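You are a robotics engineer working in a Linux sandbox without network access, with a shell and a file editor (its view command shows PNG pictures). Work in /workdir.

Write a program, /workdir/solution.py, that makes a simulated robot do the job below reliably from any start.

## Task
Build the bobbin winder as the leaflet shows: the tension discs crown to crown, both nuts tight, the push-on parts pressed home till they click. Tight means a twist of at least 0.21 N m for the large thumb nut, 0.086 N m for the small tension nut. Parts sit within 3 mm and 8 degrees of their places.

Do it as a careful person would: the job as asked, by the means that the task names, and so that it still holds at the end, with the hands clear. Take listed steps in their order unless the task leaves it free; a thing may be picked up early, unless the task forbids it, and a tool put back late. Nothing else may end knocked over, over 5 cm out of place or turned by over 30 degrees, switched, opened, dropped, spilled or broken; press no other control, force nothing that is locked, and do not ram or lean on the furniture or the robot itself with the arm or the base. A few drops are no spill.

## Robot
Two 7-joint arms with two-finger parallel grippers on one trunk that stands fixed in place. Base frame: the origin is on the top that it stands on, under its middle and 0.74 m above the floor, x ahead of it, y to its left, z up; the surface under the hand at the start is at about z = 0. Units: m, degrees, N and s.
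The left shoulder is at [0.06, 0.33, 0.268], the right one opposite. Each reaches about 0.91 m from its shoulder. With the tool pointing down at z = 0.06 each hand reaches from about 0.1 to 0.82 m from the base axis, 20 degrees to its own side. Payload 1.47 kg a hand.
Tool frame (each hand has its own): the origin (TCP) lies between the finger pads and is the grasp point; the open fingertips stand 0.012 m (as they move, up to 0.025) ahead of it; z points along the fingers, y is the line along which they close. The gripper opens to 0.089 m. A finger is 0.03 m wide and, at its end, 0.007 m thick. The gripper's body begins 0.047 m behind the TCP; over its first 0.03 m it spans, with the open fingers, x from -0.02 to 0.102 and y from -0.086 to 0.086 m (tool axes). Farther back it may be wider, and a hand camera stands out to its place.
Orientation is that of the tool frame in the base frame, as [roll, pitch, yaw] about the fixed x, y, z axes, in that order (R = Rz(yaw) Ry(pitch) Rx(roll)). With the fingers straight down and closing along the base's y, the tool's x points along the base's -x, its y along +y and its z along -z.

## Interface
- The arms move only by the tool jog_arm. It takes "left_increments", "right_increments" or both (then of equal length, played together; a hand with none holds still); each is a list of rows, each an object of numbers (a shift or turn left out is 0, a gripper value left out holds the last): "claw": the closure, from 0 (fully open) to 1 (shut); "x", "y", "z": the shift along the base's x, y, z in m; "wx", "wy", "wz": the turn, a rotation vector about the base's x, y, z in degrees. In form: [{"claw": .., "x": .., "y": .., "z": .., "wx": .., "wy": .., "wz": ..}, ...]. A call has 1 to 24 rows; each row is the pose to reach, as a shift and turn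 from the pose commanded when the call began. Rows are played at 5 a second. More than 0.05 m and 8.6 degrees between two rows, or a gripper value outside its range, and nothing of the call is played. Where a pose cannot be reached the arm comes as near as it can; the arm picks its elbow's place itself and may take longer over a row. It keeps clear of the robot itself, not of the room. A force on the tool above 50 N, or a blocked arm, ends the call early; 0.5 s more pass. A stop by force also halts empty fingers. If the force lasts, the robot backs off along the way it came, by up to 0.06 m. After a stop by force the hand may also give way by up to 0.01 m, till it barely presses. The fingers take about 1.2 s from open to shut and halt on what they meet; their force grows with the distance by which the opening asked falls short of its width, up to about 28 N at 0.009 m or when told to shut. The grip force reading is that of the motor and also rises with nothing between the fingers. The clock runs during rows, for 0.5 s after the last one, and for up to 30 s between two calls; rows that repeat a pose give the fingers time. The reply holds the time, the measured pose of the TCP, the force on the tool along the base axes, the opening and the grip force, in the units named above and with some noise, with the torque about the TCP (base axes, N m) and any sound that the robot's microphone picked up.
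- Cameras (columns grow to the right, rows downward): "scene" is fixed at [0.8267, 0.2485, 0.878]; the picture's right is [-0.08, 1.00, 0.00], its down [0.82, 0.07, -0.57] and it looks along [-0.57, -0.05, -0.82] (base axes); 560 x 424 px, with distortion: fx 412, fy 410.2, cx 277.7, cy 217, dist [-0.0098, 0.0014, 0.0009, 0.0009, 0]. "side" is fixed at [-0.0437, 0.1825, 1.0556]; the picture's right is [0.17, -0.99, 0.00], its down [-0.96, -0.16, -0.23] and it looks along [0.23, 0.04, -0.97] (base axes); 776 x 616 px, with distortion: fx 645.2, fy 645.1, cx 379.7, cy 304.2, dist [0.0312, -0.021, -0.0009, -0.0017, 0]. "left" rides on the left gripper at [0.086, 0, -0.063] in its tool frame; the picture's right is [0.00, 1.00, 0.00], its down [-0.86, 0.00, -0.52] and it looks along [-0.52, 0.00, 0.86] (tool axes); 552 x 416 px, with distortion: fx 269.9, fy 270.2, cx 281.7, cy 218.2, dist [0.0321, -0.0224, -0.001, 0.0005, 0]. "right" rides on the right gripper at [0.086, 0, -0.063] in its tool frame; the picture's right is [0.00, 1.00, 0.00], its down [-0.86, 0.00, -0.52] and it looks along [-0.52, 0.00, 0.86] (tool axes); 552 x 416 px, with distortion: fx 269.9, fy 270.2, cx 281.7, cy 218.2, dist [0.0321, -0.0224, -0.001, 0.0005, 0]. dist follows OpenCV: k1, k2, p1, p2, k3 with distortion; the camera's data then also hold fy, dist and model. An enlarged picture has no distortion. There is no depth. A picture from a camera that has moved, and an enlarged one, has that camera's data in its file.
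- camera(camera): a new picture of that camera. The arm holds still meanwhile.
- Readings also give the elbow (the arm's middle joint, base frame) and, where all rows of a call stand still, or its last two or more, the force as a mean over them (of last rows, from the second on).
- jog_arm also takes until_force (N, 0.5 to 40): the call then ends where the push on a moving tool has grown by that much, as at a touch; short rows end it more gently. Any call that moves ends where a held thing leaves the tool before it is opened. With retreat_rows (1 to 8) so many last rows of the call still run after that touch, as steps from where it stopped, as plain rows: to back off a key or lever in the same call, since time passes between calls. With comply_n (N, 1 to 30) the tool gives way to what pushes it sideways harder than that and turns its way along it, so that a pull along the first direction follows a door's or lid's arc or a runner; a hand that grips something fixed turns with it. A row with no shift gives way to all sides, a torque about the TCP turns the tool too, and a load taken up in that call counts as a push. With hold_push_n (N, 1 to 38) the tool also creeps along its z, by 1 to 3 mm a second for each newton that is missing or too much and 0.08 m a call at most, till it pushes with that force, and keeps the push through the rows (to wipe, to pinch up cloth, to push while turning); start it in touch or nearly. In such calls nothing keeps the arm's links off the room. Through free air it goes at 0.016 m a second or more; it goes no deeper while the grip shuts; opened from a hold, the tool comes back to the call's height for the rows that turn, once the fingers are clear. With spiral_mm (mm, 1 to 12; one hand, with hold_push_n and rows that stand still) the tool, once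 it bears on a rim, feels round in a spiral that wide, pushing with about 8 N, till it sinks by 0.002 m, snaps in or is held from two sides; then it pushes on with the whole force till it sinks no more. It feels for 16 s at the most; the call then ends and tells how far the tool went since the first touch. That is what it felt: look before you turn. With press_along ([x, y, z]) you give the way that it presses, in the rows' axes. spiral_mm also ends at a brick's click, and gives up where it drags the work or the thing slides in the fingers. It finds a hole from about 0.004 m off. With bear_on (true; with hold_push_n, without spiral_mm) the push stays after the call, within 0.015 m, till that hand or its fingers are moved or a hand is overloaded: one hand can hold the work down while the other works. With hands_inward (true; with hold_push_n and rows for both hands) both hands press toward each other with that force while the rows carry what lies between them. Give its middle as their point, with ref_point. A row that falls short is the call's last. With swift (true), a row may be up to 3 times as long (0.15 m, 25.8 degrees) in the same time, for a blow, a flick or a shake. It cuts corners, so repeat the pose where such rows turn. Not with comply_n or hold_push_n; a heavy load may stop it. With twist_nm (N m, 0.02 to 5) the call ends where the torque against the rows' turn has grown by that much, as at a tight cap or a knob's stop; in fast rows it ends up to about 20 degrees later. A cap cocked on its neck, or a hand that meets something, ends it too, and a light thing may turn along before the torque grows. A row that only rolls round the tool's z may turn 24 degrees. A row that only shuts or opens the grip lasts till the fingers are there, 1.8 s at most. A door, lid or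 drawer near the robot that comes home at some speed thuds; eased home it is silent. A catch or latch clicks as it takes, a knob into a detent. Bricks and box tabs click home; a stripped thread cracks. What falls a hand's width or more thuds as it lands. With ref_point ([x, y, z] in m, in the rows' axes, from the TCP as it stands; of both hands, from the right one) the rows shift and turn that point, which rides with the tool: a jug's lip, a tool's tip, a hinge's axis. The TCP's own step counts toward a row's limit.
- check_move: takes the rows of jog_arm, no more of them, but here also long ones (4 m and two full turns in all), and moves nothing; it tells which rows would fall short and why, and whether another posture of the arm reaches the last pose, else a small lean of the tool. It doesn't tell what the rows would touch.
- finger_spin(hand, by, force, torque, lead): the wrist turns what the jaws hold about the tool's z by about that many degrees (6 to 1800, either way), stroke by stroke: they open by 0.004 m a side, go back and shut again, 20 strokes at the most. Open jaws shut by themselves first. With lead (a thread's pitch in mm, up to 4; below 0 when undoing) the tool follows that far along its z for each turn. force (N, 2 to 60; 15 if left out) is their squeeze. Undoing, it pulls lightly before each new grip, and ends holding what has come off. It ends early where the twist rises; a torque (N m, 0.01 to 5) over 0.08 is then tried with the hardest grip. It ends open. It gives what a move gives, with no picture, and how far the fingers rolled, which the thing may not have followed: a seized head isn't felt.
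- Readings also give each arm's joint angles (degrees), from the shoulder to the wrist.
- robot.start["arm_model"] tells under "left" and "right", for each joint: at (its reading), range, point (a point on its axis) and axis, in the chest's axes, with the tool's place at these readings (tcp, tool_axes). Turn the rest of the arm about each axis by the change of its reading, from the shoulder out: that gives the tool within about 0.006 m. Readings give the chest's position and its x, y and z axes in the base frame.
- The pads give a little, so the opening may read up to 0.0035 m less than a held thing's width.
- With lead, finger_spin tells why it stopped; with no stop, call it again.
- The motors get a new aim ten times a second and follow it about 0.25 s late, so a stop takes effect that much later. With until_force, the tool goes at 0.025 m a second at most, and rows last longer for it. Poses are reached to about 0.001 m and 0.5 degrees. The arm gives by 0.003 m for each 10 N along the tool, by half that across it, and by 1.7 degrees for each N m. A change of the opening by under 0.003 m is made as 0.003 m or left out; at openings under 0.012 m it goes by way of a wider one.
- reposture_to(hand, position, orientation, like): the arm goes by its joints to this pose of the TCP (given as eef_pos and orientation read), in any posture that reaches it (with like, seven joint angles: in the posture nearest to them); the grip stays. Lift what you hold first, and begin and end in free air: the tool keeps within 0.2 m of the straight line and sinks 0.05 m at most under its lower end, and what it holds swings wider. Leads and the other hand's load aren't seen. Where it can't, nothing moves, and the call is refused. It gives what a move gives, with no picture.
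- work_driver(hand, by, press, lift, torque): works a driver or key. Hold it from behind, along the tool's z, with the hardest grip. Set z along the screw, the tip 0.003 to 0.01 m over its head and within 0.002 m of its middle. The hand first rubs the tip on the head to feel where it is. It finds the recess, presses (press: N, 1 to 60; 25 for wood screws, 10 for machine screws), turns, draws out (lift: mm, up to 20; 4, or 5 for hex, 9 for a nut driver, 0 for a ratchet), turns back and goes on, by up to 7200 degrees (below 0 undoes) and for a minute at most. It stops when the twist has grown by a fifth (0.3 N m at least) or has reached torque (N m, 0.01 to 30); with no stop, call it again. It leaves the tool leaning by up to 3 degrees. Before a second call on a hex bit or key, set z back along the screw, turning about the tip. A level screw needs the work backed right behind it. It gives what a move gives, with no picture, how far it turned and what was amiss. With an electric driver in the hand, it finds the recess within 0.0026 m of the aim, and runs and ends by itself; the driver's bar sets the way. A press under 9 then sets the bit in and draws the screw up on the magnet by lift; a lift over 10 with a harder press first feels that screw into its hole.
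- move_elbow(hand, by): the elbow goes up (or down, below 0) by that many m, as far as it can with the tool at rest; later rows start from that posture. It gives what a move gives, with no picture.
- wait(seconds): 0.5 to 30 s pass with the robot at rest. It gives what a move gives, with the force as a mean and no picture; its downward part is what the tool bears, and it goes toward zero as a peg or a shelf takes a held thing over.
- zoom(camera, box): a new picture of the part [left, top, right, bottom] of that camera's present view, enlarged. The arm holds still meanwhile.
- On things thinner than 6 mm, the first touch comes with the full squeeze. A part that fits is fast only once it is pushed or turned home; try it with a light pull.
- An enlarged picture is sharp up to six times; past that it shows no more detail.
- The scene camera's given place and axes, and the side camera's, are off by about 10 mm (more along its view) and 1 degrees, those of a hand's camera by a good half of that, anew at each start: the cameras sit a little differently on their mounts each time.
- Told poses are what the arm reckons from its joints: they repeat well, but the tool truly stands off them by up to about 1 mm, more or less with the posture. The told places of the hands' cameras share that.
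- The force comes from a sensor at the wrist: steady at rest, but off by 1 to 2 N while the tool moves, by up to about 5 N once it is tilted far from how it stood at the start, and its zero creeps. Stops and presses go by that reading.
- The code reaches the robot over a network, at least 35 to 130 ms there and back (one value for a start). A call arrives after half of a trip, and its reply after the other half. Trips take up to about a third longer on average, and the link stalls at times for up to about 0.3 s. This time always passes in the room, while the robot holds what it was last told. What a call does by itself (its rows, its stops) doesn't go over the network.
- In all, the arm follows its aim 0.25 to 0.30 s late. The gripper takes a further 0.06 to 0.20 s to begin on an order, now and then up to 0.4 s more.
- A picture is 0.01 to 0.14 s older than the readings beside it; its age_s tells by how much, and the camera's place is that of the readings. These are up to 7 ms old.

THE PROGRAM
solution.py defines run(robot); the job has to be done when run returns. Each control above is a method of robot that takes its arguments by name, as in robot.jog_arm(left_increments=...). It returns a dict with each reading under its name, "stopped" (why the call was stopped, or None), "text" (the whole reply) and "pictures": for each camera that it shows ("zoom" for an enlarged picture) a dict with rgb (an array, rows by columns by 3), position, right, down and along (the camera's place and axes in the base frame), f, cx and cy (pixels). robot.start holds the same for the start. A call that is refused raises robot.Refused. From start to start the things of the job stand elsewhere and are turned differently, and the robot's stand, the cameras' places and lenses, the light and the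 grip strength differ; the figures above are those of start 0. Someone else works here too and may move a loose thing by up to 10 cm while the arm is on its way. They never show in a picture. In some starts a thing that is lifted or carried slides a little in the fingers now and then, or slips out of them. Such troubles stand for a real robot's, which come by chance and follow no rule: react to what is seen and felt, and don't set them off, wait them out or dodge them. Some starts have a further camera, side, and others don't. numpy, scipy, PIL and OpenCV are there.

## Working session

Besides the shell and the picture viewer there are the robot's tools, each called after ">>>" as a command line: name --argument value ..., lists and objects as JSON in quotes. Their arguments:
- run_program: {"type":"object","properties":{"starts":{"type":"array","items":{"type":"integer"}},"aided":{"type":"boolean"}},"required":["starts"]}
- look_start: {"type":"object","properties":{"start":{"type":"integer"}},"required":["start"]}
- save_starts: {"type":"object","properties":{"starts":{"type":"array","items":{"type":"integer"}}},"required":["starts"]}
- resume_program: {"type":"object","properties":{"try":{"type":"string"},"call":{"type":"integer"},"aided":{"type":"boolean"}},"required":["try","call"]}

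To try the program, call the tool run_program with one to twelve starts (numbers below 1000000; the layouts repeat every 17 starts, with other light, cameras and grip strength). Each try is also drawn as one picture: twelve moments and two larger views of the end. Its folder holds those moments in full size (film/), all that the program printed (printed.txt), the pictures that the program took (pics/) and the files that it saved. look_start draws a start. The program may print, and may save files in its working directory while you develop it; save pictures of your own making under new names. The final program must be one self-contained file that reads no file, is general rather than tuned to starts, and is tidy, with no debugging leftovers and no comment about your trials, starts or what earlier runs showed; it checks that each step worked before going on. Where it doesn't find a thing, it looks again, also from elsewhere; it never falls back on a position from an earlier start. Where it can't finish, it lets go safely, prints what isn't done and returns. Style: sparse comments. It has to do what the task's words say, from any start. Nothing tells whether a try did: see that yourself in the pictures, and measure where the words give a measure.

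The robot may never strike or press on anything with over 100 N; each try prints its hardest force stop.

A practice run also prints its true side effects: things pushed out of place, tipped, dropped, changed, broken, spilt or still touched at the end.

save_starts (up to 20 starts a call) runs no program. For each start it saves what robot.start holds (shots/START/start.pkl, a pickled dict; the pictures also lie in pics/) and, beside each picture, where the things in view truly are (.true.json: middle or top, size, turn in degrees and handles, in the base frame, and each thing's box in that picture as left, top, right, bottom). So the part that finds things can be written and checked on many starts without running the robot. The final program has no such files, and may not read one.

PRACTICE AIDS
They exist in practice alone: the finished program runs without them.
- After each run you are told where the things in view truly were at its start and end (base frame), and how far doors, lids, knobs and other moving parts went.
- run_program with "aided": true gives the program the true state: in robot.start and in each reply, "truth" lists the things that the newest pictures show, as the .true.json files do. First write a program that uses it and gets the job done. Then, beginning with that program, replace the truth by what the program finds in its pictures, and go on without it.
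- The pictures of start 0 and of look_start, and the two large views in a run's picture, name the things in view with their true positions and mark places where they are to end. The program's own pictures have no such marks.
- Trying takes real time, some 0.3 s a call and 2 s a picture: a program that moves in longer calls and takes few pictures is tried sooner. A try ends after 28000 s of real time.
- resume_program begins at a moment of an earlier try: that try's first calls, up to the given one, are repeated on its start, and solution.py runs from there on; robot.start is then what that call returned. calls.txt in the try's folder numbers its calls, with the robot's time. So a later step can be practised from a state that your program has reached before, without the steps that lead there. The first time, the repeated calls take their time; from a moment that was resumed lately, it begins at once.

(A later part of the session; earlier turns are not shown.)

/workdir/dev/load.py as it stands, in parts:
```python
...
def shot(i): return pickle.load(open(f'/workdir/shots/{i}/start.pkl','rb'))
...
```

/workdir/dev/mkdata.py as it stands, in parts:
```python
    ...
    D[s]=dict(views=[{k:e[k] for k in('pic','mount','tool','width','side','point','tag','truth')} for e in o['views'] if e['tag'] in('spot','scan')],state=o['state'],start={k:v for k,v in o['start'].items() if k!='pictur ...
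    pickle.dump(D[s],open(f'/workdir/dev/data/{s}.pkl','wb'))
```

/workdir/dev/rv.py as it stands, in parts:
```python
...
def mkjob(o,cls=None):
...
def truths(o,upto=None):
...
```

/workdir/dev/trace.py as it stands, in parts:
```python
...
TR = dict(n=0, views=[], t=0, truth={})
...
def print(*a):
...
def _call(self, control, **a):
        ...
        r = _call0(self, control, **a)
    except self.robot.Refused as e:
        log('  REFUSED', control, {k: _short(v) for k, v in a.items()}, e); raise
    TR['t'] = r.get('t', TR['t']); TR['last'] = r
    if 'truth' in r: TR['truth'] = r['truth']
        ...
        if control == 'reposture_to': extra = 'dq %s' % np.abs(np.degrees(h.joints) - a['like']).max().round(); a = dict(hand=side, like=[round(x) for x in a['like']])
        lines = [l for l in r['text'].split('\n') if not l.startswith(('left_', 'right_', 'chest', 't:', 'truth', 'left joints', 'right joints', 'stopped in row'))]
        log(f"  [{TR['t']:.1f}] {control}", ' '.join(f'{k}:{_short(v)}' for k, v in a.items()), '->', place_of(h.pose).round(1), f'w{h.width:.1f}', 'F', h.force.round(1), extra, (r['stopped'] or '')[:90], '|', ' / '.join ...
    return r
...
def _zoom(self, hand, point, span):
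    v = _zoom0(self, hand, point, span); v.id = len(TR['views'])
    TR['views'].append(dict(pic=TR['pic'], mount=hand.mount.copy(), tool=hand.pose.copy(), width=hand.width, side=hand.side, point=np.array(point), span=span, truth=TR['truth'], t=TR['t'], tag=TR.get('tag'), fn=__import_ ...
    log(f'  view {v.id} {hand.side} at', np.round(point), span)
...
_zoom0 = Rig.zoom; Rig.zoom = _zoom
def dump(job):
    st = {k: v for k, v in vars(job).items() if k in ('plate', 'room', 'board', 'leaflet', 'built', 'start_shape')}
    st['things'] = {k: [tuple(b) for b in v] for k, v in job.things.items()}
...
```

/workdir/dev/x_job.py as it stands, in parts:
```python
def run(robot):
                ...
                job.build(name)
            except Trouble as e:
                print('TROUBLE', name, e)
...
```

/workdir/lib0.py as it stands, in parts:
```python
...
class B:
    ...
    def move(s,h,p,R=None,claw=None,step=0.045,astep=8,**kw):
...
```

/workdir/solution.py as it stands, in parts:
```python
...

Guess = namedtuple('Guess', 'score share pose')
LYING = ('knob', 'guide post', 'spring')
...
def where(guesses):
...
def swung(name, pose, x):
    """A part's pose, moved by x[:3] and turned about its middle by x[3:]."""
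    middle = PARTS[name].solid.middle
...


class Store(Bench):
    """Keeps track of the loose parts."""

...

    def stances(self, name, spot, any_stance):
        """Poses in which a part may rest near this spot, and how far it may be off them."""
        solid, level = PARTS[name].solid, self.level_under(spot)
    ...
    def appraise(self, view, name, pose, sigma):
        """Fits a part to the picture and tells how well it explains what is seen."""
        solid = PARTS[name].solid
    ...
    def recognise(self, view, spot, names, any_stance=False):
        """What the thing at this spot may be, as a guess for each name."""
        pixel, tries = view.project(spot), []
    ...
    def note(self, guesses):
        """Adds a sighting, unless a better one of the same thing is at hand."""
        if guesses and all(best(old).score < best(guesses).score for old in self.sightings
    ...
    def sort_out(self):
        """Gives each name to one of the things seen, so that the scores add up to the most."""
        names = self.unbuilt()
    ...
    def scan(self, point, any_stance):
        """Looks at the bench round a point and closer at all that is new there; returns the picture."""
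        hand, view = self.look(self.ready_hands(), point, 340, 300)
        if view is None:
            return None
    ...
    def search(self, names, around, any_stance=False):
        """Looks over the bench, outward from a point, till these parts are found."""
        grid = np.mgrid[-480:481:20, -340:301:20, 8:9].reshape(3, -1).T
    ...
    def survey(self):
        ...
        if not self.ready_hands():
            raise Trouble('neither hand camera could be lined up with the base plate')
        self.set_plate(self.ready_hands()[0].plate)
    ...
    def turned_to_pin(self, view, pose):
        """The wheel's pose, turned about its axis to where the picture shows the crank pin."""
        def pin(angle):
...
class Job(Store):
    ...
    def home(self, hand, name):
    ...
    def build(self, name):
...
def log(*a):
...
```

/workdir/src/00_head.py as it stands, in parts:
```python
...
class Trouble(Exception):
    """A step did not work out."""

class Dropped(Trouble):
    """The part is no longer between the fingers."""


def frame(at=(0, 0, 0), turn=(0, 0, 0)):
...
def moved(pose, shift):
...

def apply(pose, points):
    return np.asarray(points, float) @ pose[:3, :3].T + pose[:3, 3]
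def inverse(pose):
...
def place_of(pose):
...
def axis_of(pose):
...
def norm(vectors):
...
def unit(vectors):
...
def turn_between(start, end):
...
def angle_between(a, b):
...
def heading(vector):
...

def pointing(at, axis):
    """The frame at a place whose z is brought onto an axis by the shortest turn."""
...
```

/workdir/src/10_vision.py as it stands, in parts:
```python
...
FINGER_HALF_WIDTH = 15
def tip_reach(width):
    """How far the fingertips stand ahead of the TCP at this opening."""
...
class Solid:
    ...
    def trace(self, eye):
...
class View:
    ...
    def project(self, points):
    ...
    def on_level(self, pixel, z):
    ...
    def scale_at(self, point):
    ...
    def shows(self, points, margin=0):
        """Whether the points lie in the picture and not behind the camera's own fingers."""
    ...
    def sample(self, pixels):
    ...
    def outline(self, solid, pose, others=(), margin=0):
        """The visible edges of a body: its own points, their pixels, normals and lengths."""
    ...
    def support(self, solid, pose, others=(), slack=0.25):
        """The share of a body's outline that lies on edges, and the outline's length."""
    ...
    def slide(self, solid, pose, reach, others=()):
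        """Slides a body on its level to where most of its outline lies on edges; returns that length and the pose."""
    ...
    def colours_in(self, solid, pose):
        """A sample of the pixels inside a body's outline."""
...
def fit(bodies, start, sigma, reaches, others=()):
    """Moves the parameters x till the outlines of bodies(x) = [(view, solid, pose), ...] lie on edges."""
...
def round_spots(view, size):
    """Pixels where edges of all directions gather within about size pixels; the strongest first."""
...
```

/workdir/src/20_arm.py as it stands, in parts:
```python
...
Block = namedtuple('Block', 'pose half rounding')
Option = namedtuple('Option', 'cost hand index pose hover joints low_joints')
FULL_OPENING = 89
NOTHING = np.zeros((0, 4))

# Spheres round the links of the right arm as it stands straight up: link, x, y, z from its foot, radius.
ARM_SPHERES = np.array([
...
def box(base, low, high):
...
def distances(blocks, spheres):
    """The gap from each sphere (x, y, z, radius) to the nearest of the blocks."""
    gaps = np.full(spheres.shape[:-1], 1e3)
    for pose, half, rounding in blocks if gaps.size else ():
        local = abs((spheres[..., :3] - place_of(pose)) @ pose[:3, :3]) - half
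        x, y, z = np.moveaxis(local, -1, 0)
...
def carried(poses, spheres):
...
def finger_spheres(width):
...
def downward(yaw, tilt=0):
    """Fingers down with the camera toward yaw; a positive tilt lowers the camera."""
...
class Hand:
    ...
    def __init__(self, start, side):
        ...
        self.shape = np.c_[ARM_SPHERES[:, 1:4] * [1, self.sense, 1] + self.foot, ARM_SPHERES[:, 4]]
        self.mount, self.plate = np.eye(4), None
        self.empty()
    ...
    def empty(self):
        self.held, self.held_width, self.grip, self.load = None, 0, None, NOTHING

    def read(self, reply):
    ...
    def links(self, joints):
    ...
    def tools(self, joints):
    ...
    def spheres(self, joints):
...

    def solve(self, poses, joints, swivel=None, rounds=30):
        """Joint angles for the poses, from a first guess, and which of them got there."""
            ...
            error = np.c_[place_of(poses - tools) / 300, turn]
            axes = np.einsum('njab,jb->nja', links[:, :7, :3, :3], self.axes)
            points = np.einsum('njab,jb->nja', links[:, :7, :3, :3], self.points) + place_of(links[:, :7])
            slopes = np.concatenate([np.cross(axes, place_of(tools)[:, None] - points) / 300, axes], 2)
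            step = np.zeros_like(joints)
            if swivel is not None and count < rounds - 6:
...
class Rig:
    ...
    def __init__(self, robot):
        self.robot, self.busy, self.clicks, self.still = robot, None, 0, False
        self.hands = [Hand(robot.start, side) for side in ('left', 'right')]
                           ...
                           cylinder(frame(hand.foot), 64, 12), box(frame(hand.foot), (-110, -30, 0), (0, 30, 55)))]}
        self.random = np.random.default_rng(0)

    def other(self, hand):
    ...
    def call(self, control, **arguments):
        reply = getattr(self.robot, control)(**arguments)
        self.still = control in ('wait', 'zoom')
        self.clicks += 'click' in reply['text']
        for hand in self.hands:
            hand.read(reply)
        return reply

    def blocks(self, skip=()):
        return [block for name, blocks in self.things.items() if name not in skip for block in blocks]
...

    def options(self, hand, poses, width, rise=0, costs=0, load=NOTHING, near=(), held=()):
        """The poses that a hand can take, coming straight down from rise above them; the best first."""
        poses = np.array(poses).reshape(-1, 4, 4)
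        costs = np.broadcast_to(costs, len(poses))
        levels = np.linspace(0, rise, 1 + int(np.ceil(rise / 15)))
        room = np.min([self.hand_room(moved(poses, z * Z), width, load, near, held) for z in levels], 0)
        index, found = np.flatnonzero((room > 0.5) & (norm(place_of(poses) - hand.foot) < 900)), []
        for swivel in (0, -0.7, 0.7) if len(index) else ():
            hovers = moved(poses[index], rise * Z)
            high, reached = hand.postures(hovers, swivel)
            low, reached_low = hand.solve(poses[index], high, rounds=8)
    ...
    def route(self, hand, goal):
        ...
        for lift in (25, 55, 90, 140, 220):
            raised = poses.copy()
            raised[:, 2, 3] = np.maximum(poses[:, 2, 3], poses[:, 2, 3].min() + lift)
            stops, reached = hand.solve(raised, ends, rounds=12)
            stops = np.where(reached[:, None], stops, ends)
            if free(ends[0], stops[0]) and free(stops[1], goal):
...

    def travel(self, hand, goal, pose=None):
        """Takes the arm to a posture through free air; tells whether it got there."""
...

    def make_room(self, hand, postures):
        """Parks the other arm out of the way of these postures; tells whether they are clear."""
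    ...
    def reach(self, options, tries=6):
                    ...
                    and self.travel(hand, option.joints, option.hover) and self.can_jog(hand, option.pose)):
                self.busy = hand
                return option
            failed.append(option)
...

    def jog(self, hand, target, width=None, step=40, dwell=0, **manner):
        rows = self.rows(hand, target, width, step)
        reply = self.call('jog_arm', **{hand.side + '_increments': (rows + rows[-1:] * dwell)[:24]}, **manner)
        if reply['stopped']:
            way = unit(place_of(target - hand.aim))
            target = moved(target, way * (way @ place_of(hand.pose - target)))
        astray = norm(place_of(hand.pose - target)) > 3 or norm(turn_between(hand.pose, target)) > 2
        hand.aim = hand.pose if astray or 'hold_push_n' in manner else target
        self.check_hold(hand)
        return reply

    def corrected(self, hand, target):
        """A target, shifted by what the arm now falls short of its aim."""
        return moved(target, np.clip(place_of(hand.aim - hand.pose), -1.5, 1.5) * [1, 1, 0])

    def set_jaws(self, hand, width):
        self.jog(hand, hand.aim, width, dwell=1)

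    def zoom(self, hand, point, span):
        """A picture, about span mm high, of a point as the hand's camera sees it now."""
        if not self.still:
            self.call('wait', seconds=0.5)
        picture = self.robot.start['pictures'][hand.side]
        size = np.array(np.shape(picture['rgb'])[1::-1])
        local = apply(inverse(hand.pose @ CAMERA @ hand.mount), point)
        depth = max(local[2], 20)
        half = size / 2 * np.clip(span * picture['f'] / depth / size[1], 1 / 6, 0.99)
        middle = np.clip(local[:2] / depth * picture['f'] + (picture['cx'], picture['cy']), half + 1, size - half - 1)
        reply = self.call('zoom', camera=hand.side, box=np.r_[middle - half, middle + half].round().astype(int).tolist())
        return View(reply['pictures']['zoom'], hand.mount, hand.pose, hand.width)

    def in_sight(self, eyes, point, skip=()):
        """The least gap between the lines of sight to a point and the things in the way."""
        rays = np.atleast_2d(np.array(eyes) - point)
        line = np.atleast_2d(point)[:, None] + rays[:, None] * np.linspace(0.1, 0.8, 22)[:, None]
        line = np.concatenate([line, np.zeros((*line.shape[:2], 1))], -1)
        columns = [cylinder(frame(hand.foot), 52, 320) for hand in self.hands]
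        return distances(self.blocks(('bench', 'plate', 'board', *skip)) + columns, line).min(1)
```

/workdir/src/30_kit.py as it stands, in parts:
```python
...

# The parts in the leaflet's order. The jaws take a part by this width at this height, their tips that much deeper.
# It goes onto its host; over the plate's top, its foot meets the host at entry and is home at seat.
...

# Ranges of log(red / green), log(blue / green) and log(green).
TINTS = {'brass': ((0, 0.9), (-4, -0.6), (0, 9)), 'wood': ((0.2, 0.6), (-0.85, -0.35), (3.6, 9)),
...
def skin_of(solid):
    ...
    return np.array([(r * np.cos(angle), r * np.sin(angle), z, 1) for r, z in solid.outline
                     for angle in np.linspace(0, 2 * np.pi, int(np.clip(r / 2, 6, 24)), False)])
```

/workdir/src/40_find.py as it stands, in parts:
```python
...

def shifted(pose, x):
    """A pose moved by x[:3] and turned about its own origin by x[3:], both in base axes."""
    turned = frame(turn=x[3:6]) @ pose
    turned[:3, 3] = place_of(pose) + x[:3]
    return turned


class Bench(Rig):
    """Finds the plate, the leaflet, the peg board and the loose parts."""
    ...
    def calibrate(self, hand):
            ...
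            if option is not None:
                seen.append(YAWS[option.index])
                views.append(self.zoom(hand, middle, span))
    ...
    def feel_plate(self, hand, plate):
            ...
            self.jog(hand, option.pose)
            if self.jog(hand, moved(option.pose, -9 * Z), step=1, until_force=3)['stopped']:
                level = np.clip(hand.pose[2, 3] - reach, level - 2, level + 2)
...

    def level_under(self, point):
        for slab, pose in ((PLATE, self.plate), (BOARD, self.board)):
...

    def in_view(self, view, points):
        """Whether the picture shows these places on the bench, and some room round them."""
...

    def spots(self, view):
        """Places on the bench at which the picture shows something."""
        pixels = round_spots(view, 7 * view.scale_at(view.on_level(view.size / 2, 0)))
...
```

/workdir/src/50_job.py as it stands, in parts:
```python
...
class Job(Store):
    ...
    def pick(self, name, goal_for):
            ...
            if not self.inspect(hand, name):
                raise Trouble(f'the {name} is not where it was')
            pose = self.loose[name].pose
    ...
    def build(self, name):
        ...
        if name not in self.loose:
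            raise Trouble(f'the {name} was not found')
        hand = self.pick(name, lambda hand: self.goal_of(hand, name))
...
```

```bash
cd /workdir && cp -r src src_v1 && python3 - <<'E'
import re
def sub(path, old, new):
    s=open(path).read(); assert s.count(old)==1,(path,old,s.count(old)); open(path,'w').write(s.replace(old,new))
H='src/00_head.py'
sub(H,'''def apply(pose, points):''','''def raised(poses, heights):
    poses = np.array(poses, float)
    poses[..., 2, 3] += heights
    return poses


def shifted(pose, x):
    """A pose moved by x[:3] and turned about its own origin by x[3:], both in base axes."""
    turned = frame(turn=x[3:6]) @ pose
    turned[:3, 3] = place_of(pose) + x[:3]
    return turned


def apply(pose, points):''')
s=open(H).read(); i=s.index('def pointing('); open(H,'w').write(s[:i]+'''def tilt_of(pose):
    return angle_between(axis_of(pose), Z)
''')
sub(H,'''class Dropped(Trouble):
    """The part is no longer between the fingers."""
''','''class Impasse(Exception):
    """A step did not work out, and trying again will not help."""
''')
sub('src/40_find.py','''def shifted(pose, x):
    """A pose moved by x[:3] and turned about its own origin by x[3:], both in base axes."""
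    turned = frame(turn=x[3:6]) @ pose
    turned[:3, 3] = place_of(pose) + x[:3]
    return turned


''','')
A='src/20_arm.py'
sub(A,"'cost hand index pose hover joints low_joints'","'cost hand tag pose hover joints low_joints'")
sub(A,'''NOTHING = np.zeros((0, 4))
''','''NOTHING = np.zeros((0, 4))
JOINT_STIFFNESS = np.array([790, 1140, 1140, 1540, 450, 550, 220])  # N m a radian
''')
sub(A,'''    gaps = np.full(spheres.shape[:-1], 1e3)
    for pose, half, rounding in blocks if gaps.size else ():
        local''','''    gaps, centres = np.full(spheres.shape[:-1], 150.0), spheres[..., :3].reshape(-1, 3)
    low, high = centres.min(0, initial=1e4) - 150, centres.max(0, initial=-1e4) + 150
    for pose, half, rounding in blocks:
        if norm(np.clip(place_of(pose), low, high) - place_of(pose)) > sum(half) + rounding:
            continue
        local''')
sub(A,"        self.held, self.held_width, self.grip, self.load = None, 0, None, NOTHING","        self.held, self.held_width, self.grip, self.load = None, 0, None, NOTHING")
sub(A,'''    def solve(self, poses, joints, swivel=None, rounds=30):''','''    def hinges(self, links, points):
        """Each joint's axis, and how fast it moves a point that rides on the tool."""
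        axes = np.einsum('njab,jb->nja', links[:, :7, :3, :3], self.axes)
        pivots = np.einsum('njab,jb->nja', links[:, :7, :3, :3], self.points) + place_of(links[:, :7])
        return axes, np.cross(axes, points[:, None] - pivots)

    def give(self):
        """How the tool shifts and turns for each newton that pushes it up."""
        (axes,), (speeds,) = self.hinges(self.links(self.joints[None]), place_of(self.pose)[None])
        angles, along = speeds[:, 2] / 1000 / JOINT_STIFFNESS, axis_of(self.pose)
        return np.r_[angles @ speeds + 0.11 * Z + 0.17 * along[2] * along, np.degrees(angles @ axes)]

    def solve(self, poses, joints, swivel=None, rounds=30):''')
sub(A,'''            axes = np.einsum('njab,jb->nja', links[:, :7, :3, :3], self.axes)
            points = np.einsum('njab,jb->nja', links[:, :7, :3, :3], self.points) + place_of(links[:, :7])
            slopes = np.concatenate([np.cross(axes, place_of(tools)[:, None] - points) / 300, axes], 2)
''','''            axes, speeds = self.hinges(links, place_of(tools))
            slopes = np.concatenate([speeds / 300, axes], 2)
''')
sub(A,"self.robot, self.busy, self.clicks, self.still = robot, None, 0, False","self.robot, self.busy, self.snaps, self.still = robot, None, 0, False")
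sub(A,'''        self.random = np.random.default_rng(0)
''','''        self.random, self.last_seen = np.random.default_rng(0), {}
''')
sub(A,'''        reply = getattr(self.robot, control)(**arguments)
        self.still = control in ('wait', 'zoom')
        self.clicks += 'click' in reply['text']
''','''        try:
            reply = getattr(self.robot, control)(**arguments)
        except self.robot.Refused as refusal:
            raise Trouble(f'{control} was refused: {refusal}') from refusal
        self.still = control in ('wait', 'zoom')
        self.snaps += any(line.startswith('heard') and ('snap' in line or 'click' in line)
                          for line in reply['text'].splitlines())
''')
sub(A,'''        costs = np.broadcast_to(costs, len(poses))
        levels = np.linspace(0, rise, 1 + int(np.ceil(rise / 15)))
        room = np.min([self.hand_room(moved(poses, z * Z), width, load, near, held) for z in levels], 0)
        index, found = np.flatnonzero((room > 0.5) & (norm(place_of(poses) - hand.foot) < 900)), []
        for swivel in (0, -0.7, 0.7) if len(index) else ():
            hovers = moved(poses[index], rise * Z)
''','''        costs, rise = np.broadcast_to(costs, len(poses)), np.broadcast_to(rise, len(poses))
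        room, found = np.where(norm(place_of(poses) - hand.foot) < 900, 150.0, 0), []
        for share in np.linspace(0, 1, 1 + int(np.ceil(rise.max(initial=0) / 15))):
            index = np.flatnonzero(room > 0.5)
            room[index] = np.minimum(room[index], self.hand_room(raised(poses, share * rise)[index], width, near=near, held=held))
        index = np.flatnonzero(room > 0.5)
        for swivel in (0, -0.7, 0.7) if len(index) else ():
            hovers = raised(poses, rise)[index]
''')
sub(A,"def options(self, hand, poses, width, rise=0, costs=0, load=NOTHING, near=(), held=()):","def options(self, hand, poses, width, rise=0, costs=0, near=(), held=()):")
sub(A,'''            raised = poses.copy()
            raised[:, 2, 3] = np.maximum(poses[:, 2, 3], poses[:, 2, 3].min() + lift)
            stops, reached = hand.solve(raised, ends, rounds=12)
''','''            stops, reached = hand.solve(raised(poses, np.maximum(poses[:, 2, 3].min() + lift - poses[:, 2, 3], 0)), ends, rounds=12)
''')
s=open(A).read()
i,j=s.index('    def travel(self'),s.index('    def make_room(')
s=s[:i]+'''    def swing(self, hand, joints, target=None, halvings=2):
        """Moves the arm by its joints, in shorter legs if the robot will not do it in one."""
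        target = hand.tools(joints[None])[0] if target is None else target
        try:
            reply = self.call('reposture_to', hand=hand.side, position=(place_of(target) / 1000).tolist(),
                              orientation=Rotation.from_matrix(target[:3, :3]).as_euler('xyz', True).tolist(),
                              like=np.degrees(joints).tolist())
        except Trouble:
            return (halvings > 0 and self.swing(hand, (hand.joints + joints) / 2, None, halvings - 1)
                    and self.swing(hand, joints, target, halvings - 1))
        arrived = not reply['stopped'] and norm(place_of(hand.pose - target)) < 10
        hand.aim = target if arrived else hand.pose
        self.check_hold(hand, reply)
        return arrived

    def travel(self, hand, goal, pose=None):
        """Takes the arm to a posture through free air; tells whether it got there."""
        stops = self.route(hand, goal)
        return stops is not None and all(
            min(abs(joints - hand.joints).max(), abs(joints - goal).max()) < 0.02 or self.swing(hand, joints)
            for joints in stops[:-1]) and self.swing(hand, goal, pose)

    def check_hold(self, hand, reply):
        if hand.held and (hand.width < 0.6 * hand.held_width or 'left the tool' in (reply['stopped'] or '')):
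            name, self.last_seen[hand.held] = hand.held, place_of(hand.pose @ hand.grip)
            hand.empty()
            raise Trouble(f'the {name} slipped out of the fingers')

'''+s[j:]
i,j=s.index('    def jog(self'),s.index('    def zoom(')
s=s[:i]+'''    def jog(self, hand, target, width=None, step=40, dwell=0, **manner):
        """Moves straight to a target; tells whether something stopped the move."""
        rows = self.rows(hand, target, width, step)
        reply = self.call('jog_arm', **{hand.side + '_increments': (rows + rows[-1:] * dwell)[:24]}, **manner)
        if reply['stopped']:
            way = unit(place_of(target - hand.aim))
            target = moved(target, way * (way @ place_of(hand.pose - target)))
        slack = 3 + 0.6 * norm(hand.force)
        astray = norm(place_of(hand.pose - target)) > slack or norm(turn_between(hand.pose, target)) > slack
        hand.aim = hand.pose if astray else target
        self.check_hold(hand, reply)
        return bool(reply['stopped'])

    def set_jaws(self, hand, width):
        self.jog(hand, hand.aim, width, dwell=1)

    def rise_to(self, hand, height, width=None):
        if height > hand.aim[2, 3] + 1:
            self.jog(hand, raised(hand.aim, height - hand.aim[2, 3]), width)

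    def ease(self, hand, target, home, floor, limit, twist=0, tight=np.inf):
        """Works a hand down the axis of `home`, where the thing that it pushes lies when the tool is at the target.

        The steps allow for the arm's give and yield to side forces; a thing that sticks is twisted to and fro. It ends
        at the height `floor`, at a snap, or stuck under more than limit(height) newtons, and returns the height.
        """
        grip, rest, give, snaps = inverse(target) @ home, hand.force, hand.give(), self.snaps
        drift, before = np.zeros(6), np.inf
        for count in range(70):
            (*astray, height), push = place_of(inverse(home) @ hand.pose @ grip), hand.force - rest
            stuck, before = push[2] > 2 and before - height < 0.6, height
            #L log('   ease h %.2f' % height, 'off', np.array(astray), 'F', push, 'drift', drift[:2], 'rot', turn_between(target, hand.pose), 'w %.1f' % hand.width, 'stuck' * int(stuck))
            if height < floor + 0.3 or self.snaps > snaps or push[2] > (limit(height) if stuck else 43):
                break
            drift[:2] = np.clip(drift[:2] + 0.12 * push[:2] - 0.5 * home[:2, :2] @ astray, -3, 3)
            free = push[2] < 2 and height < tight and height > max(floor, 0) + 7
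            step = height - max(floor, 0) - 3 if free else min(2 - 0.5 * stuck, height - floor)
            level = place_of(inverse(home) @ hand.aim @ grip)[2] - step
            pose = home @ frame(level * Z, (stuck and push[2] > 5) * (-1) ** count * twist * Z) @ inverse(grip)
            sag = give * [1, 1, 0, 1, 1, 1] * (max(push[2], 0) + stuck * step / give[2])
            self.jog(hand, shifted(pose, drift - sag), step=4, dwell=not free, **({'until_force': 4} if free else {}))
        if norm(push) > 3:
            self.jog(hand, shifted(home @ frame(height * Z) @ inverse(grip), drift), step=4)
        return height

'''+s[j:]
open(A,'w').write(s)
K='src/30_kit.py'
s=open(K).read()
i,j=s.index("# The parts in the leaflet's order."),s.index("# Ranges of log(red")
s=s[:i]+'''# The jaws take a part by a width at a height, their tips that much deeper.
Hold = namedtuple('Hold', 'width height depth')

# The parts in the leaflet's order. Over the plate's top, a part's foot meets its host at entry and is home at seat.
Part = namedtuple('Part', 'solid tint holds host entry seat')
PARTS = {
    'bush': Part(BUSH, 'brass', [Hold(16, 17, 8)], 'axle', 44, 6),
    'spindle': Part(SPINDLE, 'steel', [Hold(18, 17, 10)], 'pin', 17.5, 4),
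    'tyre': Part(ring(9.17, 14, 8, 1, 1.6), 'black', [Hold(28, 4, 3)], 'spindle', 25.9, 6),
    'bobbin': Part(BOBBIN, 'steel', [Hold(20.4, 6, 6)], 'spindle', 39.9, 26),
    'wheel': Part(WHEEL, 'red', [Hold(32, 17, 5.5)], 'bush', 30.3, 6),
    'washer': Part(ring(4.34, 12.5, 2.4, 0.6, 0.5), 'steel', [Hold(25, 1.2, 4)], 'axle', 44, 30.3),
    'large nut': Part(THUMB_NUT, 'brass', [Hold(28, 9, 5)], 'axle', 44, 32.7),
    'knob': Part(KNOB, 'wood', [Hold(21, 26, 8)], 'crank pin', 32.2, 15.2),
    'lower disc': Part(DISC, 'steel', [Hold(26, 0.8, 4)], 'post', 46, 12),
    'upper disc': Part(upside_down(DISC), 'steel', [Hold(26, 3.2, 4)], 'post', 46, 16),
    'spring': Part(ring(4.8, 6.3, 14.2, 0.5, 0.5), 'black', [Hold(12.6, 9, 6)], 'post', 46, 20),
    'small nut': Part(ring(3.3, 10.4, 12, 0.6, 0.5), 'black', [Hold(20.8, 7, 4.5)], 'post', 46, 34),
    'guide post': Part(GUIDE_POST, 'white', [Hold(14, 35, 16)], 'guide hole', 0, -8),
    'spool pin': Part(SPOOL_PIN, 'steel', [Hold(6.5, 44, 16)], 'spool hole', 0, -8),
    'felt': Part(ring(3.9, 16, 4, 0.7, 0.5), 'red', [Hold(32, 2, 4)], 'spool pin', 78, 8),
    'spool': Part(SPOOL, 'green', [Hold(27, 52, 12)], 'spool pin', 78, 12),
    'stopper': Part(STOPPER, 'blue', [Hold(16, 9, 4.5), Hold(28, 1.4, 4)], 'spool pin', 78, 67.5)}
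REVERSIBLE = ('bush', 'tyre', 'bobbin', 'washer', 'spring', 'small nut', 'felt', 'spool')
PUSH_ON = ('tyre', 'knob', 'guide post', 'spool pin', 'stopper')
NUTS = {'large nut': (1.25, 0.21), 'small nut': (1.0, 0.086)}  # pitch and least twist in N m

'''+s[j:]
s=s.replace("int(np.clip(r / 2, 6, 24))","int(np.clip(r, 8, 24))")
open(K,'w').write(s)
E
cat > build.sh <<'E'
#!/bin/bash
# build.sh [extra dev files...]; with extras the #L lines become code, without they are stripped (final build)
cd /workdir
if [ $# -gt 0 ]; then cat src/[0-9]*.py "$@" | sed 's/#L //' > solution.py; else cat src/[0-9]*.py | grep -v '#L ' > solution.py; fi
python3 -m py_compile solution.py && wc -l solution.py; rm -rf __pycache__
E
grep -n "heard" runs/011_start7/log.txt | cut -c1-20,150-330 | head; grep -n "left the tool" runs/011_start*/log.txt | cut -c1-330
```

```text
216:  [213.2] jog_ar
642:  [833.1] jog_arhe force on the tool changed by as much as was asked; the | heard: snap
686:  [892.7] jog_ar
runs/011_start3/log.txt:229:  [234.5] reposture_to hand:left like:[27, -25, 0, 163, 0, 42, -140] -> [339.3 195.6 111.2] w0.0 F [-0.6 -0.3 -0.9] dq 5.0 stopped (left hand): the held thing left the tool; the commanded pose is now the measured  | stopped (left hand): the held thing left the tool; the commanded pose is now the measu
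```

```bash
cd /workdir && grep -h "ENTRY\|^GRIP\|^HOME\|^CHECK" runs/011_start*/log.txt | grep -i "nut\|spring\|disc\|felt" | cut -c1-150 | sed 's/\([0-9]\.[0-9][0-9]\)[0-9]*/\1/g'; grep -h "turn " runs/014_start3/log.txt | grep -v jog_arm | head -12 | cut -c1-120; grep -h "allow\|^\[" runs/015_start3/log.txt | tail -2 | cut -c1-200
```

```text
GRIP large nut [ 0.02  0.05  0.06 -0.02  0.9  -0.  ] [-0.66 -0.04  0.68  0.2   0.43 -0.01] (0.67, 185.02) (0.69
HOME large nut [ 0.06 -0.05] 0.77 55.16
ENTRY large nut -1.70 [-0.25 -0.04 -0.03]
CHECK large nut [-0.17 -0.01 -0.53  0.01 -1.01 -0.01] (0.71, 194.03)
GRIP lower disc [-0.    0.    0.02 -0.04 -0.19 -0.  ] [-0.12 -0.01  0.14 -0.05 -0.3  -0.  ] (0.85, 119.35) (0.84
HOME lower disc [ 0.22 -0.16] 0.84 144.48
ENTRY lower disc -4.07 [ 0.39  0.14 -0.08]
CHECK lower disc [ 0.07  0.17 -0.17 -1.71 -1.8   0.  ] (0.84, 103.48)
GRIP upper disc [-0.24  0.01 -0.01 -0.11 -0.34  0.  ] [-0.17  0.01 -0.08 -0.13 -0.28  0.  ] (0.77, 119.35) (0.78
HOME upper disc [ 0.23 -0.16] 0.89 78.87
ENTRY upper disc -3.85 [-0.17  0.6   0.15]
CHECK upper disc [ 0.1   0.06 -0.23  0.36  0.41 -0.  ] (0.99, 105.27)
GRIP spring [-0.39  0.03  0.    0.06 -0.25 -0.  ] [-1.38 -0.07  1.15 -0.19  0.56  0.02] (0.69, 119.01) (0.73, 1
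HOME spring [-0.05 -0.08] 0.91 71.44
ENTRY spring -3.55 [0.32 0.5  0.44]
CHECK spring [-0.03  0.05 -0.21  0.78  0.31 -0.  ] (0.79, 109.48)
GRIP small nut [ 0.27 -0.01  0.02  0.    0.39  0.  ] [-0.07 -0.02  0.34  0.04  0.17  0.01] (0.87, 142.54) (0.87
HOME small nut [ 0.21 -0.05] 0.90 52.12
ENTRY small nut -4.08 [-0.11  0.06 -0.09]
CHECK small nut [ 0.06 -0.   -0.02 -0.33  0.34  0.  ] (0.86, 150.83)
GRIP felt [-0.42  0.03 -0.05 -0.28 -0.54 -0.01] [-0.24  0.04 -0.24 -0.35 -0.36 -0.02] (0.86, 202.71) (0.87, 20
HOME felt [0.35 0.02] 0.20 117.35
ENTRY felt 0.88 [ 0.8  -0.88  0.03]
GRIP large nut [-0.11 -0.23  0.    0.02  0.93  0.01] [-2.06 -0.22  1.72 -0.03 -0.58  0.01] (0.57, 185.39) (0.70
HOME large nut [-0.6   0.49] 0.78 55.16
ENTRY large nut -3.72 [ 0.28 -0.39  0.27]
CHECK large nut [-0.06  0.18  0.22 -1.85 -1.14 -0.  ] (0.61, 194.03)
GRIP spring [-0.67 -0.22 -0.    0.14 -0.54  0.01] [-1.84 -0.04  1.22  0.21  0.19 -0.  ] (0.65, 117.81) (0.79, 
HOME spring [-0.12 -0.33] 0.77 143.85
ENTRY spring -3.93 [-0.08 -0.05  0.07]
CHECK spring [-0.01  0.04 -1.35 -0.49  0.44 -0.  ] (0.38, 109.48)
GRIP small nut [ 0.2  -0.24  0.03 -0.07 -0.05  0.  ] [-0.11 -0.25  0.35 -0.03 -0.11  0.01] (0.75, 148.43) (0.76
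HOME small nut [ 0.01 -0.74] 0.76 108.11
ENTRY small nut -4.46 [-0.31  0.02 -0.46]
CHECK small nut [-0.17 -0.48 -0.26  0.01 -0.05  0.  ] (0.92, 150.83)
GRIP felt [-0.02 -0.23 -0.02 -0.17 -0.2  -0.  ] [ 0.07 -0.23 -0.12 -0.21 -0.11 -0.01] (0.81, 198.88) (0.81, 19
HOME felt [ 0.15 -0.13] 0.03 112.94
ENTRY felt 0.49 [ 0.58  0.12 -0.02]
1 turn -0.5 M [-0.01, -0.11, 0.31] F [-0.6 -0.3  0. ] None
2 turn -1.3 M [0.0, -0.1, 0.28] F [-0.6 -0.3  0.4] None
3 turn -2.4 M [0.02, -0.1, 0.27] F [-0.6 -0.6  0.2] None
4 turn -3.5 M [0.05, -0.11, 0.25] F [-0.7 -0.7  0.4] None
5 turn -4.4 M [-0.04, -0.05, 0.25] F [-0.2 -0.1  0.4] None
6 turn -5.5 M [0.04, -0.06, 0.2] F [-0.2 -0.7  0.3] None
7 turn -6.4 M [-0.01, -0.16, 0.23] F [-1.  -0.3 -0.2] None
8 turn -7.4 M [0.03, -0.11, 0.2] F [-0.6 -0.6  0.2] None
9 turn -8.6 M [0.05, -0.13, 0.17] F [-0.7 -0.9  0.2] None
12 turn -11.5 M [0.0, -0.07, 0.1] F [-0.7 -0.1  0.2] None
16 turn -15.7 M [0.03, -0.08, 0.1] F [-0.4 -0.6  0.2] None
20 turn -19.7 M [0.01, -0.05, 0.05] F [-0.6 -0.2  0.5] None
[50.0, -360.0]
```

```bash
cd /workdir && python3 - <<'E'
def sub(path, old, new):
    s=open(path).read(); assert s.count(old)==1,(path,old,s.count(old)); open(path,'w').write(s.replace(old,new))
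A='src/20_arm.py'
sub(A,"def ease(self, hand, target, home, floor, limit, twist=0, tight=np.inf):","def ease(self, hand, target, home, floor, limit, twist=0, slow_to=0):")
sub(A,'''        The steps allow for the arm's give and yield to side forces; a thing that sticks is twisted to and fro. It ends
        at the height `floor`, at a snap, or stuck under more than limit(height) newtons, and returns the height.
''','''        The steps are short down to the height slow_to and wherever there is a push. They allow for the arm's give and
        yield to side forces, and a thing that sticks is twisted to and fro. It ends at the height floor, at a snap,
        or stuck under more than limit(height) newtons, and returns the height.
''')
sub(A,"height < tight and height > max(floor, 0) + 7","slow_to > height > max(floor, 0) + 7")
sub(A,'''            self.jog(hand, shifted(pose, drift - sag), step=4, dwell=not free, **({'until_force': 4} if free else {}))
''','''            if not free:
                self.jog(hand, shifted(pose, drift - sag), dwell=1)
            elif self.jog(hand, shifted(pose, drift), step=4, until_force=4):
                slow_to = place_of(inverse(home) @ hand.pose @ grip)[2] - 4
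''')
sub(A,'''                self.busy = hand
                return option''','''                self.busy, hand.hover = hand, option.hover[2, 3]
                return option''')
sub(A,"self.mount, self.plate = np.eye(4), None","self.mount, self.plate, self.hover = np.eye(4), None, 0")
sub(A,"self.held, self.held_width, self.grip, self.load = None, 0, None, NOTHING","self.held, self.held_width, self.grip, self.load, self.misread = None, 0, None, NOTHING, np.zeros(6)")
sub(A,'''    def rise_to(self, hand, height, width=None):
        if height > hand.aim[2, 3] + 1:
            self.jog(hand, raised(hand.aim, height - hand.aim[2, 3]), width)
''','''    def withdraw(self, hand):
        """Goes straight up to the height from which the hand came down."""
        if hand.hover > hand.aim[2, 3] + 1:
            self.jog(hand, raised(hand.aim, hand.hover - hand.aim[2, 3]))
''')
F='src/40_find.py'
sub(F,"if self.jog(hand, moved(option.pose, -9 * Z), step=1, until_force=3)['stopped']:","if self.jog(hand, raised(option.pose, -9), step=1, until_force=3):")
sub(F,"seen.append(YAWS[option.index])","seen.append(YAWS[option.tag])")
s=open(F).read()
i=s.index('    def level_under(')
j=s.index('    def in_view(')
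k=s.index('    def spots(')
open(F,'w').write(s[:i]+s[j:k].rstrip()+'\n')
E
cat > src/45_parts.py <<'E'


Guess = namedtuple('Guess', 'score share pose')
LYING = ('knob', 'guide post', 'spring')
SURE = 30


def best(guesses):
    return max(guesses.values(), key=lambda guess: guess.score)


def where(guesses):
    name = max(guesses, key=lambda name: guesses[name].score)
    return middle_of(name, guesses[name].pose)


def middle_of(name, pose):
    return apply(pose, PARTS[name].solid.middle)


def size_of(name):
    return max(2 * PARTS[name].solid.radius, PARTS[name].solid.height)


def swung(name, pose, x):
    """A part's pose, moved by x[:3] and turned about its middle by x[3:]."""
    middle = PARTS[name].solid.middle
    return shifted(pose @ frame(middle), x) @ frame(-middle)


def crowned(view, pose):
    """From -1, for a disc's flat face with its even shade, to 1 for the highlights of a crown."""
    angles = np.radians(np.arange(0, 360, 10))
    rings = np.multiply.outer([6, 8.5, 11], np.c_[np.cos(angles), np.sin(angles), 0 * angles]) + 3 * Z
    light = np.log(view.sample(view.project(apply(pose, rings))) + 10)
    unrest = np.median(norm(light - np.roll(light, 3, 1))) * np.median(norm(light[0] - light[2]))
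    return np.clip(np.log(unrest / 0.085 + 1e-6), -1, 1)


class Store(Bench):
    """Keeps track of the loose parts."""

    def __init__(self, robot):
        super().__init__(robot)
        self.sightings, self.loose, self.built = [], {}, {}

    def pose_of(self, name):
        return self.plate @ self.built[name] if name in self.built else self.loose.get(name, (None,))[-1]

    def sure_of(self, name):
        return name in self.loose and self.loose[name].score > SURE

    def known(self):
        return [name for name in PARTS if name in self.built or self.sure_of(name)]

    def unbuilt(self):
        return [name for name in PARTS if name not in self.built and all(hand.held != name for hand in self.hands)]

    def support_under(self, point):
        """What a thing at this place rests on, and how high that is."""
        if 'wheel' in self.known() and 17 < norm((point - place_of(self.pose_of('wheel')))[:2]) < WHEEL.radius:
            return 'wheel', self.pose_of('wheel')[2, 3] + CRANK_FOOT
        for name, slab, pose in (('plate', PLATE, self.plate), ('board', BOARD, self.board)):
            if pose is not None and (abs(apply(inverse(pose), point)) < slab.half)[:2].all():
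                return name, TOP
        return 'bench', 0

    def spots(self, view):
        """Places on the bench at which the picture shows something."""
        spots = []
        for pixel in round_spots(view, 7 * view.scale_at(view.on_level(view.size / 2, 0))):
            levels = [self.support_under(view.on_level(pixel, z + 8))[1] for z in (27, 11, 0)]
            spots.append(view.on_level(pixel, 8 + next(level for level, z in zip(levels, (25, 8, 0)) if level >= z)))
        spots = np.reshape(spots, (-1, 3))
        return spots[self.in_view(view, spots) & self.on_bench(spots)]

    def stances(self, name, spot, any_stance):
        """Poses in which a part may rest near this spot, and how far it may be off them."""
        solid, (support, level) = PARTS[name].solid, self.support_under(spot)
        on_board, poses = support == 'board', []
        for pose in solid.stances:
            if pose[2, 2] > 0.99 or (pose[2, 2] < -0.99 and any_stance and 'disc' not in name and name not in REVERSIBLE):
                poses.append(pose)
            elif abs(pose[2, 2]) < 0.99 and (any_stance or name in LYING):
                poses += [frame(turn=yaw * Z) @ pose for yaw in range(0, 360, 12 if solid.height > 30 else 20)]
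        if on_board and name == 'spool pin':
            poses.append(frame(-12 * Z))
        if (on_board or any_stance) and solid.height < solid.radius < 20:
            poses += [frame(3 * Z, yaw * Z) @ frame(turn=22 * Y) for yaw in range(0, 360, 60)]
        loose = on_board or any_stance
        return [raised(pose, level + 4 * on_board) for pose in poses], [3, 3, 0.4 + 2.6 * loose] + [1 + 5 * loose] * 2 + [10]

    def appraise(self, view, name, pose, sigma):
        """Fits a part to the picture and tells how well it explains what is seen."""
        solid = PARTS[name].solid
        pose = view.slide(solid, pose, 4)[1]
        x = fit(lambda x: [(view, solid, swung(name, pose, x))], np.zeros(6), sigma, [2, 1.2, 0.7, 0.4])
        pose = swung(name, pose, x)
        share, length = view.support(solid, pose)
        if length < 40:
            return Guess(0, 0, pose)
        tint = min(1, tint_share(view.colours_in(solid, pose), PARTS[name].tint) / 0.25)
        score = (length * (share - 0.3) - ((x / sigma)[2:5] ** 2).sum()) * (0.2 + 0.8 * tint)
        if name in ('lower disc', 'upper disc', 'washer'):
            score *= min(1, 1 + 0.5 * crowned(view, pose) * (1 if name == 'lower disc' else -1))
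        return Guess(score, share * tint, pose)

    def recognise(self, view, spot, names, any_stance=False):
        """What the thing at this spot may be, as a guess for each name."""
        pixel, tries = view.project(spot), []
        patch = cv2.getRectSubPix(view.smooth, (int(36 * view.scale_at(spot)),) * 2, tuple(pixel))[::3, ::3]
        for name in names:
            solid = PARTS[name].solid
            if tint_share(patch, PARTS[name].tint) > 0.01:
                poses, sigma = self.stances(name, spot, any_stance)
                middles = [middle_of(name, pose) for pose in poses]
                slid = [view.slide(solid, moved(pose, view.on_level(pixel, middle[2]) - middle), min(26, 6 + size_of(name) / 2))
                        for pose, middle in zip(poses, middles)]
                tries += [(score, name, pose, sigma) for score, pose in sorted(slid, key=lambda s: -s[0])[:2 + any_stance]]
        tries.sort(key=lambda entry: -entry[0])
        guesses = {}
        for score, name, pose, sigma in tries[:8 + 4 * any_stance]:
            if score > max(8, 0.4 * tries[0][0]):
                guess = self.appraise(view, name, pose, sigma)
                if guess.share > 0.4 and guess.score > guesses.get(name, (12,))[0]:
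                    guesses[name] = guess._replace(pose=self.put_down(view, name, guess.pose)[0])
        #L log('   seen', spot.round(), [(n, round(g.score), round(g.share, 2), round(tilt_of(g.pose)), middle_of(n, g.pose).round(1).tolist()) for n, g in sorted(guesses.items(), key=lambda e: -e[1].score)[:3]])
        return guesses

    def put_down(self, view, name, pose):
        """A part's pose, put down on its support if the picture allows that, and whether it does."""
        middle = middle_of(name, pose)
        stance = min(PARTS[name].solid.stances, key=lambda stance: abs(tilt_of(stance) - tilt_of(pose)))
        stance = frame(turn=heading(axis_of(pose)) * Z) @ (np.eye(4) if pose[2, 2] > 0.9 else stance)
        (support, level), rest = self.support_under(middle), middle_of(name, stance)
        levels = (level, PEG_SHOULDER, TOP - 8 if name == 'spool pin' else level) if support == 'board' else (level,)
        z = rest[2] + min(levels, key=lambda level: abs(level + rest[2] - middle[2]))
        slack = max(1, norm(view.eye - middle) / 160)
        if angle_between(axis_of(stance), axis_of(pose)) < 7 * slack and abs(z - middle[2]) < 3 * slack:
            return moved(stance, view.on_level(view.project(middle), z) - rest), True
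        return pose, False

    def forget(self, point, radius):
        self.sightings = [guesses for guesses in self.sightings if norm(where(guesses) - point) > radius]
        self.sort_out()

    def note(self, guesses):
        """Adds a sighting, unless a better one of the same thing is at hand."""
        if guesses and all(best(old).score < best(guesses).score for old in self.sightings
                           if norm(where(old) - where(guesses)) < 14):
            self.forget(where(guesses), 14)
            self.sightings.append(guesses)
            self.sort_out()

    def sort_out(self):
        """Gives each name to one of the things seen, so that the scores add up to the most."""
        names = self.unbuilt()
        scores = np.array([[guesses.get(name, (0,))[0] for name in names] for guesses in self.sightings])
        scores = scores.reshape(len(self.sightings), len(names))
        self.loose = {names[k]: self.sightings[i][names[k]] for i, k in zip(*linear_sum_assignment(scores, True))
                      if scores[i, k] > 0}
        for name in PARTS:
            pose = self.pose_of(name)
            self.things[name] = [] if pose is None else [block for body in bodies_of(name, pose) for block in blocks_of(*body)]

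    def taken(self, points):
        """How near these points come to something that is known."""
        blocks = [block for name in (*self.known(), 'axle', 'pin', 'post') for block in self.things[name]]
        marks = apply(self.plate, [*SCREWS, (*SITES['guide hole'], 0), (*SITES['spool hole'], 0),
                                   *(PLATE.half * [[1, 1, 0], [1, -1, 0], [-1, 1, 0], [-1, -1, 0]])])
        return min(distances(blocks, np.c_[points, np.zeros(len(points))]).min(), norm(marks[:, None] - points).min() - 4)

    def scan(self, point, any_stance, wanted=None, yaw_costs=0):
        """Looks at the bench round a point and closer at all that is new there; returns the picture.

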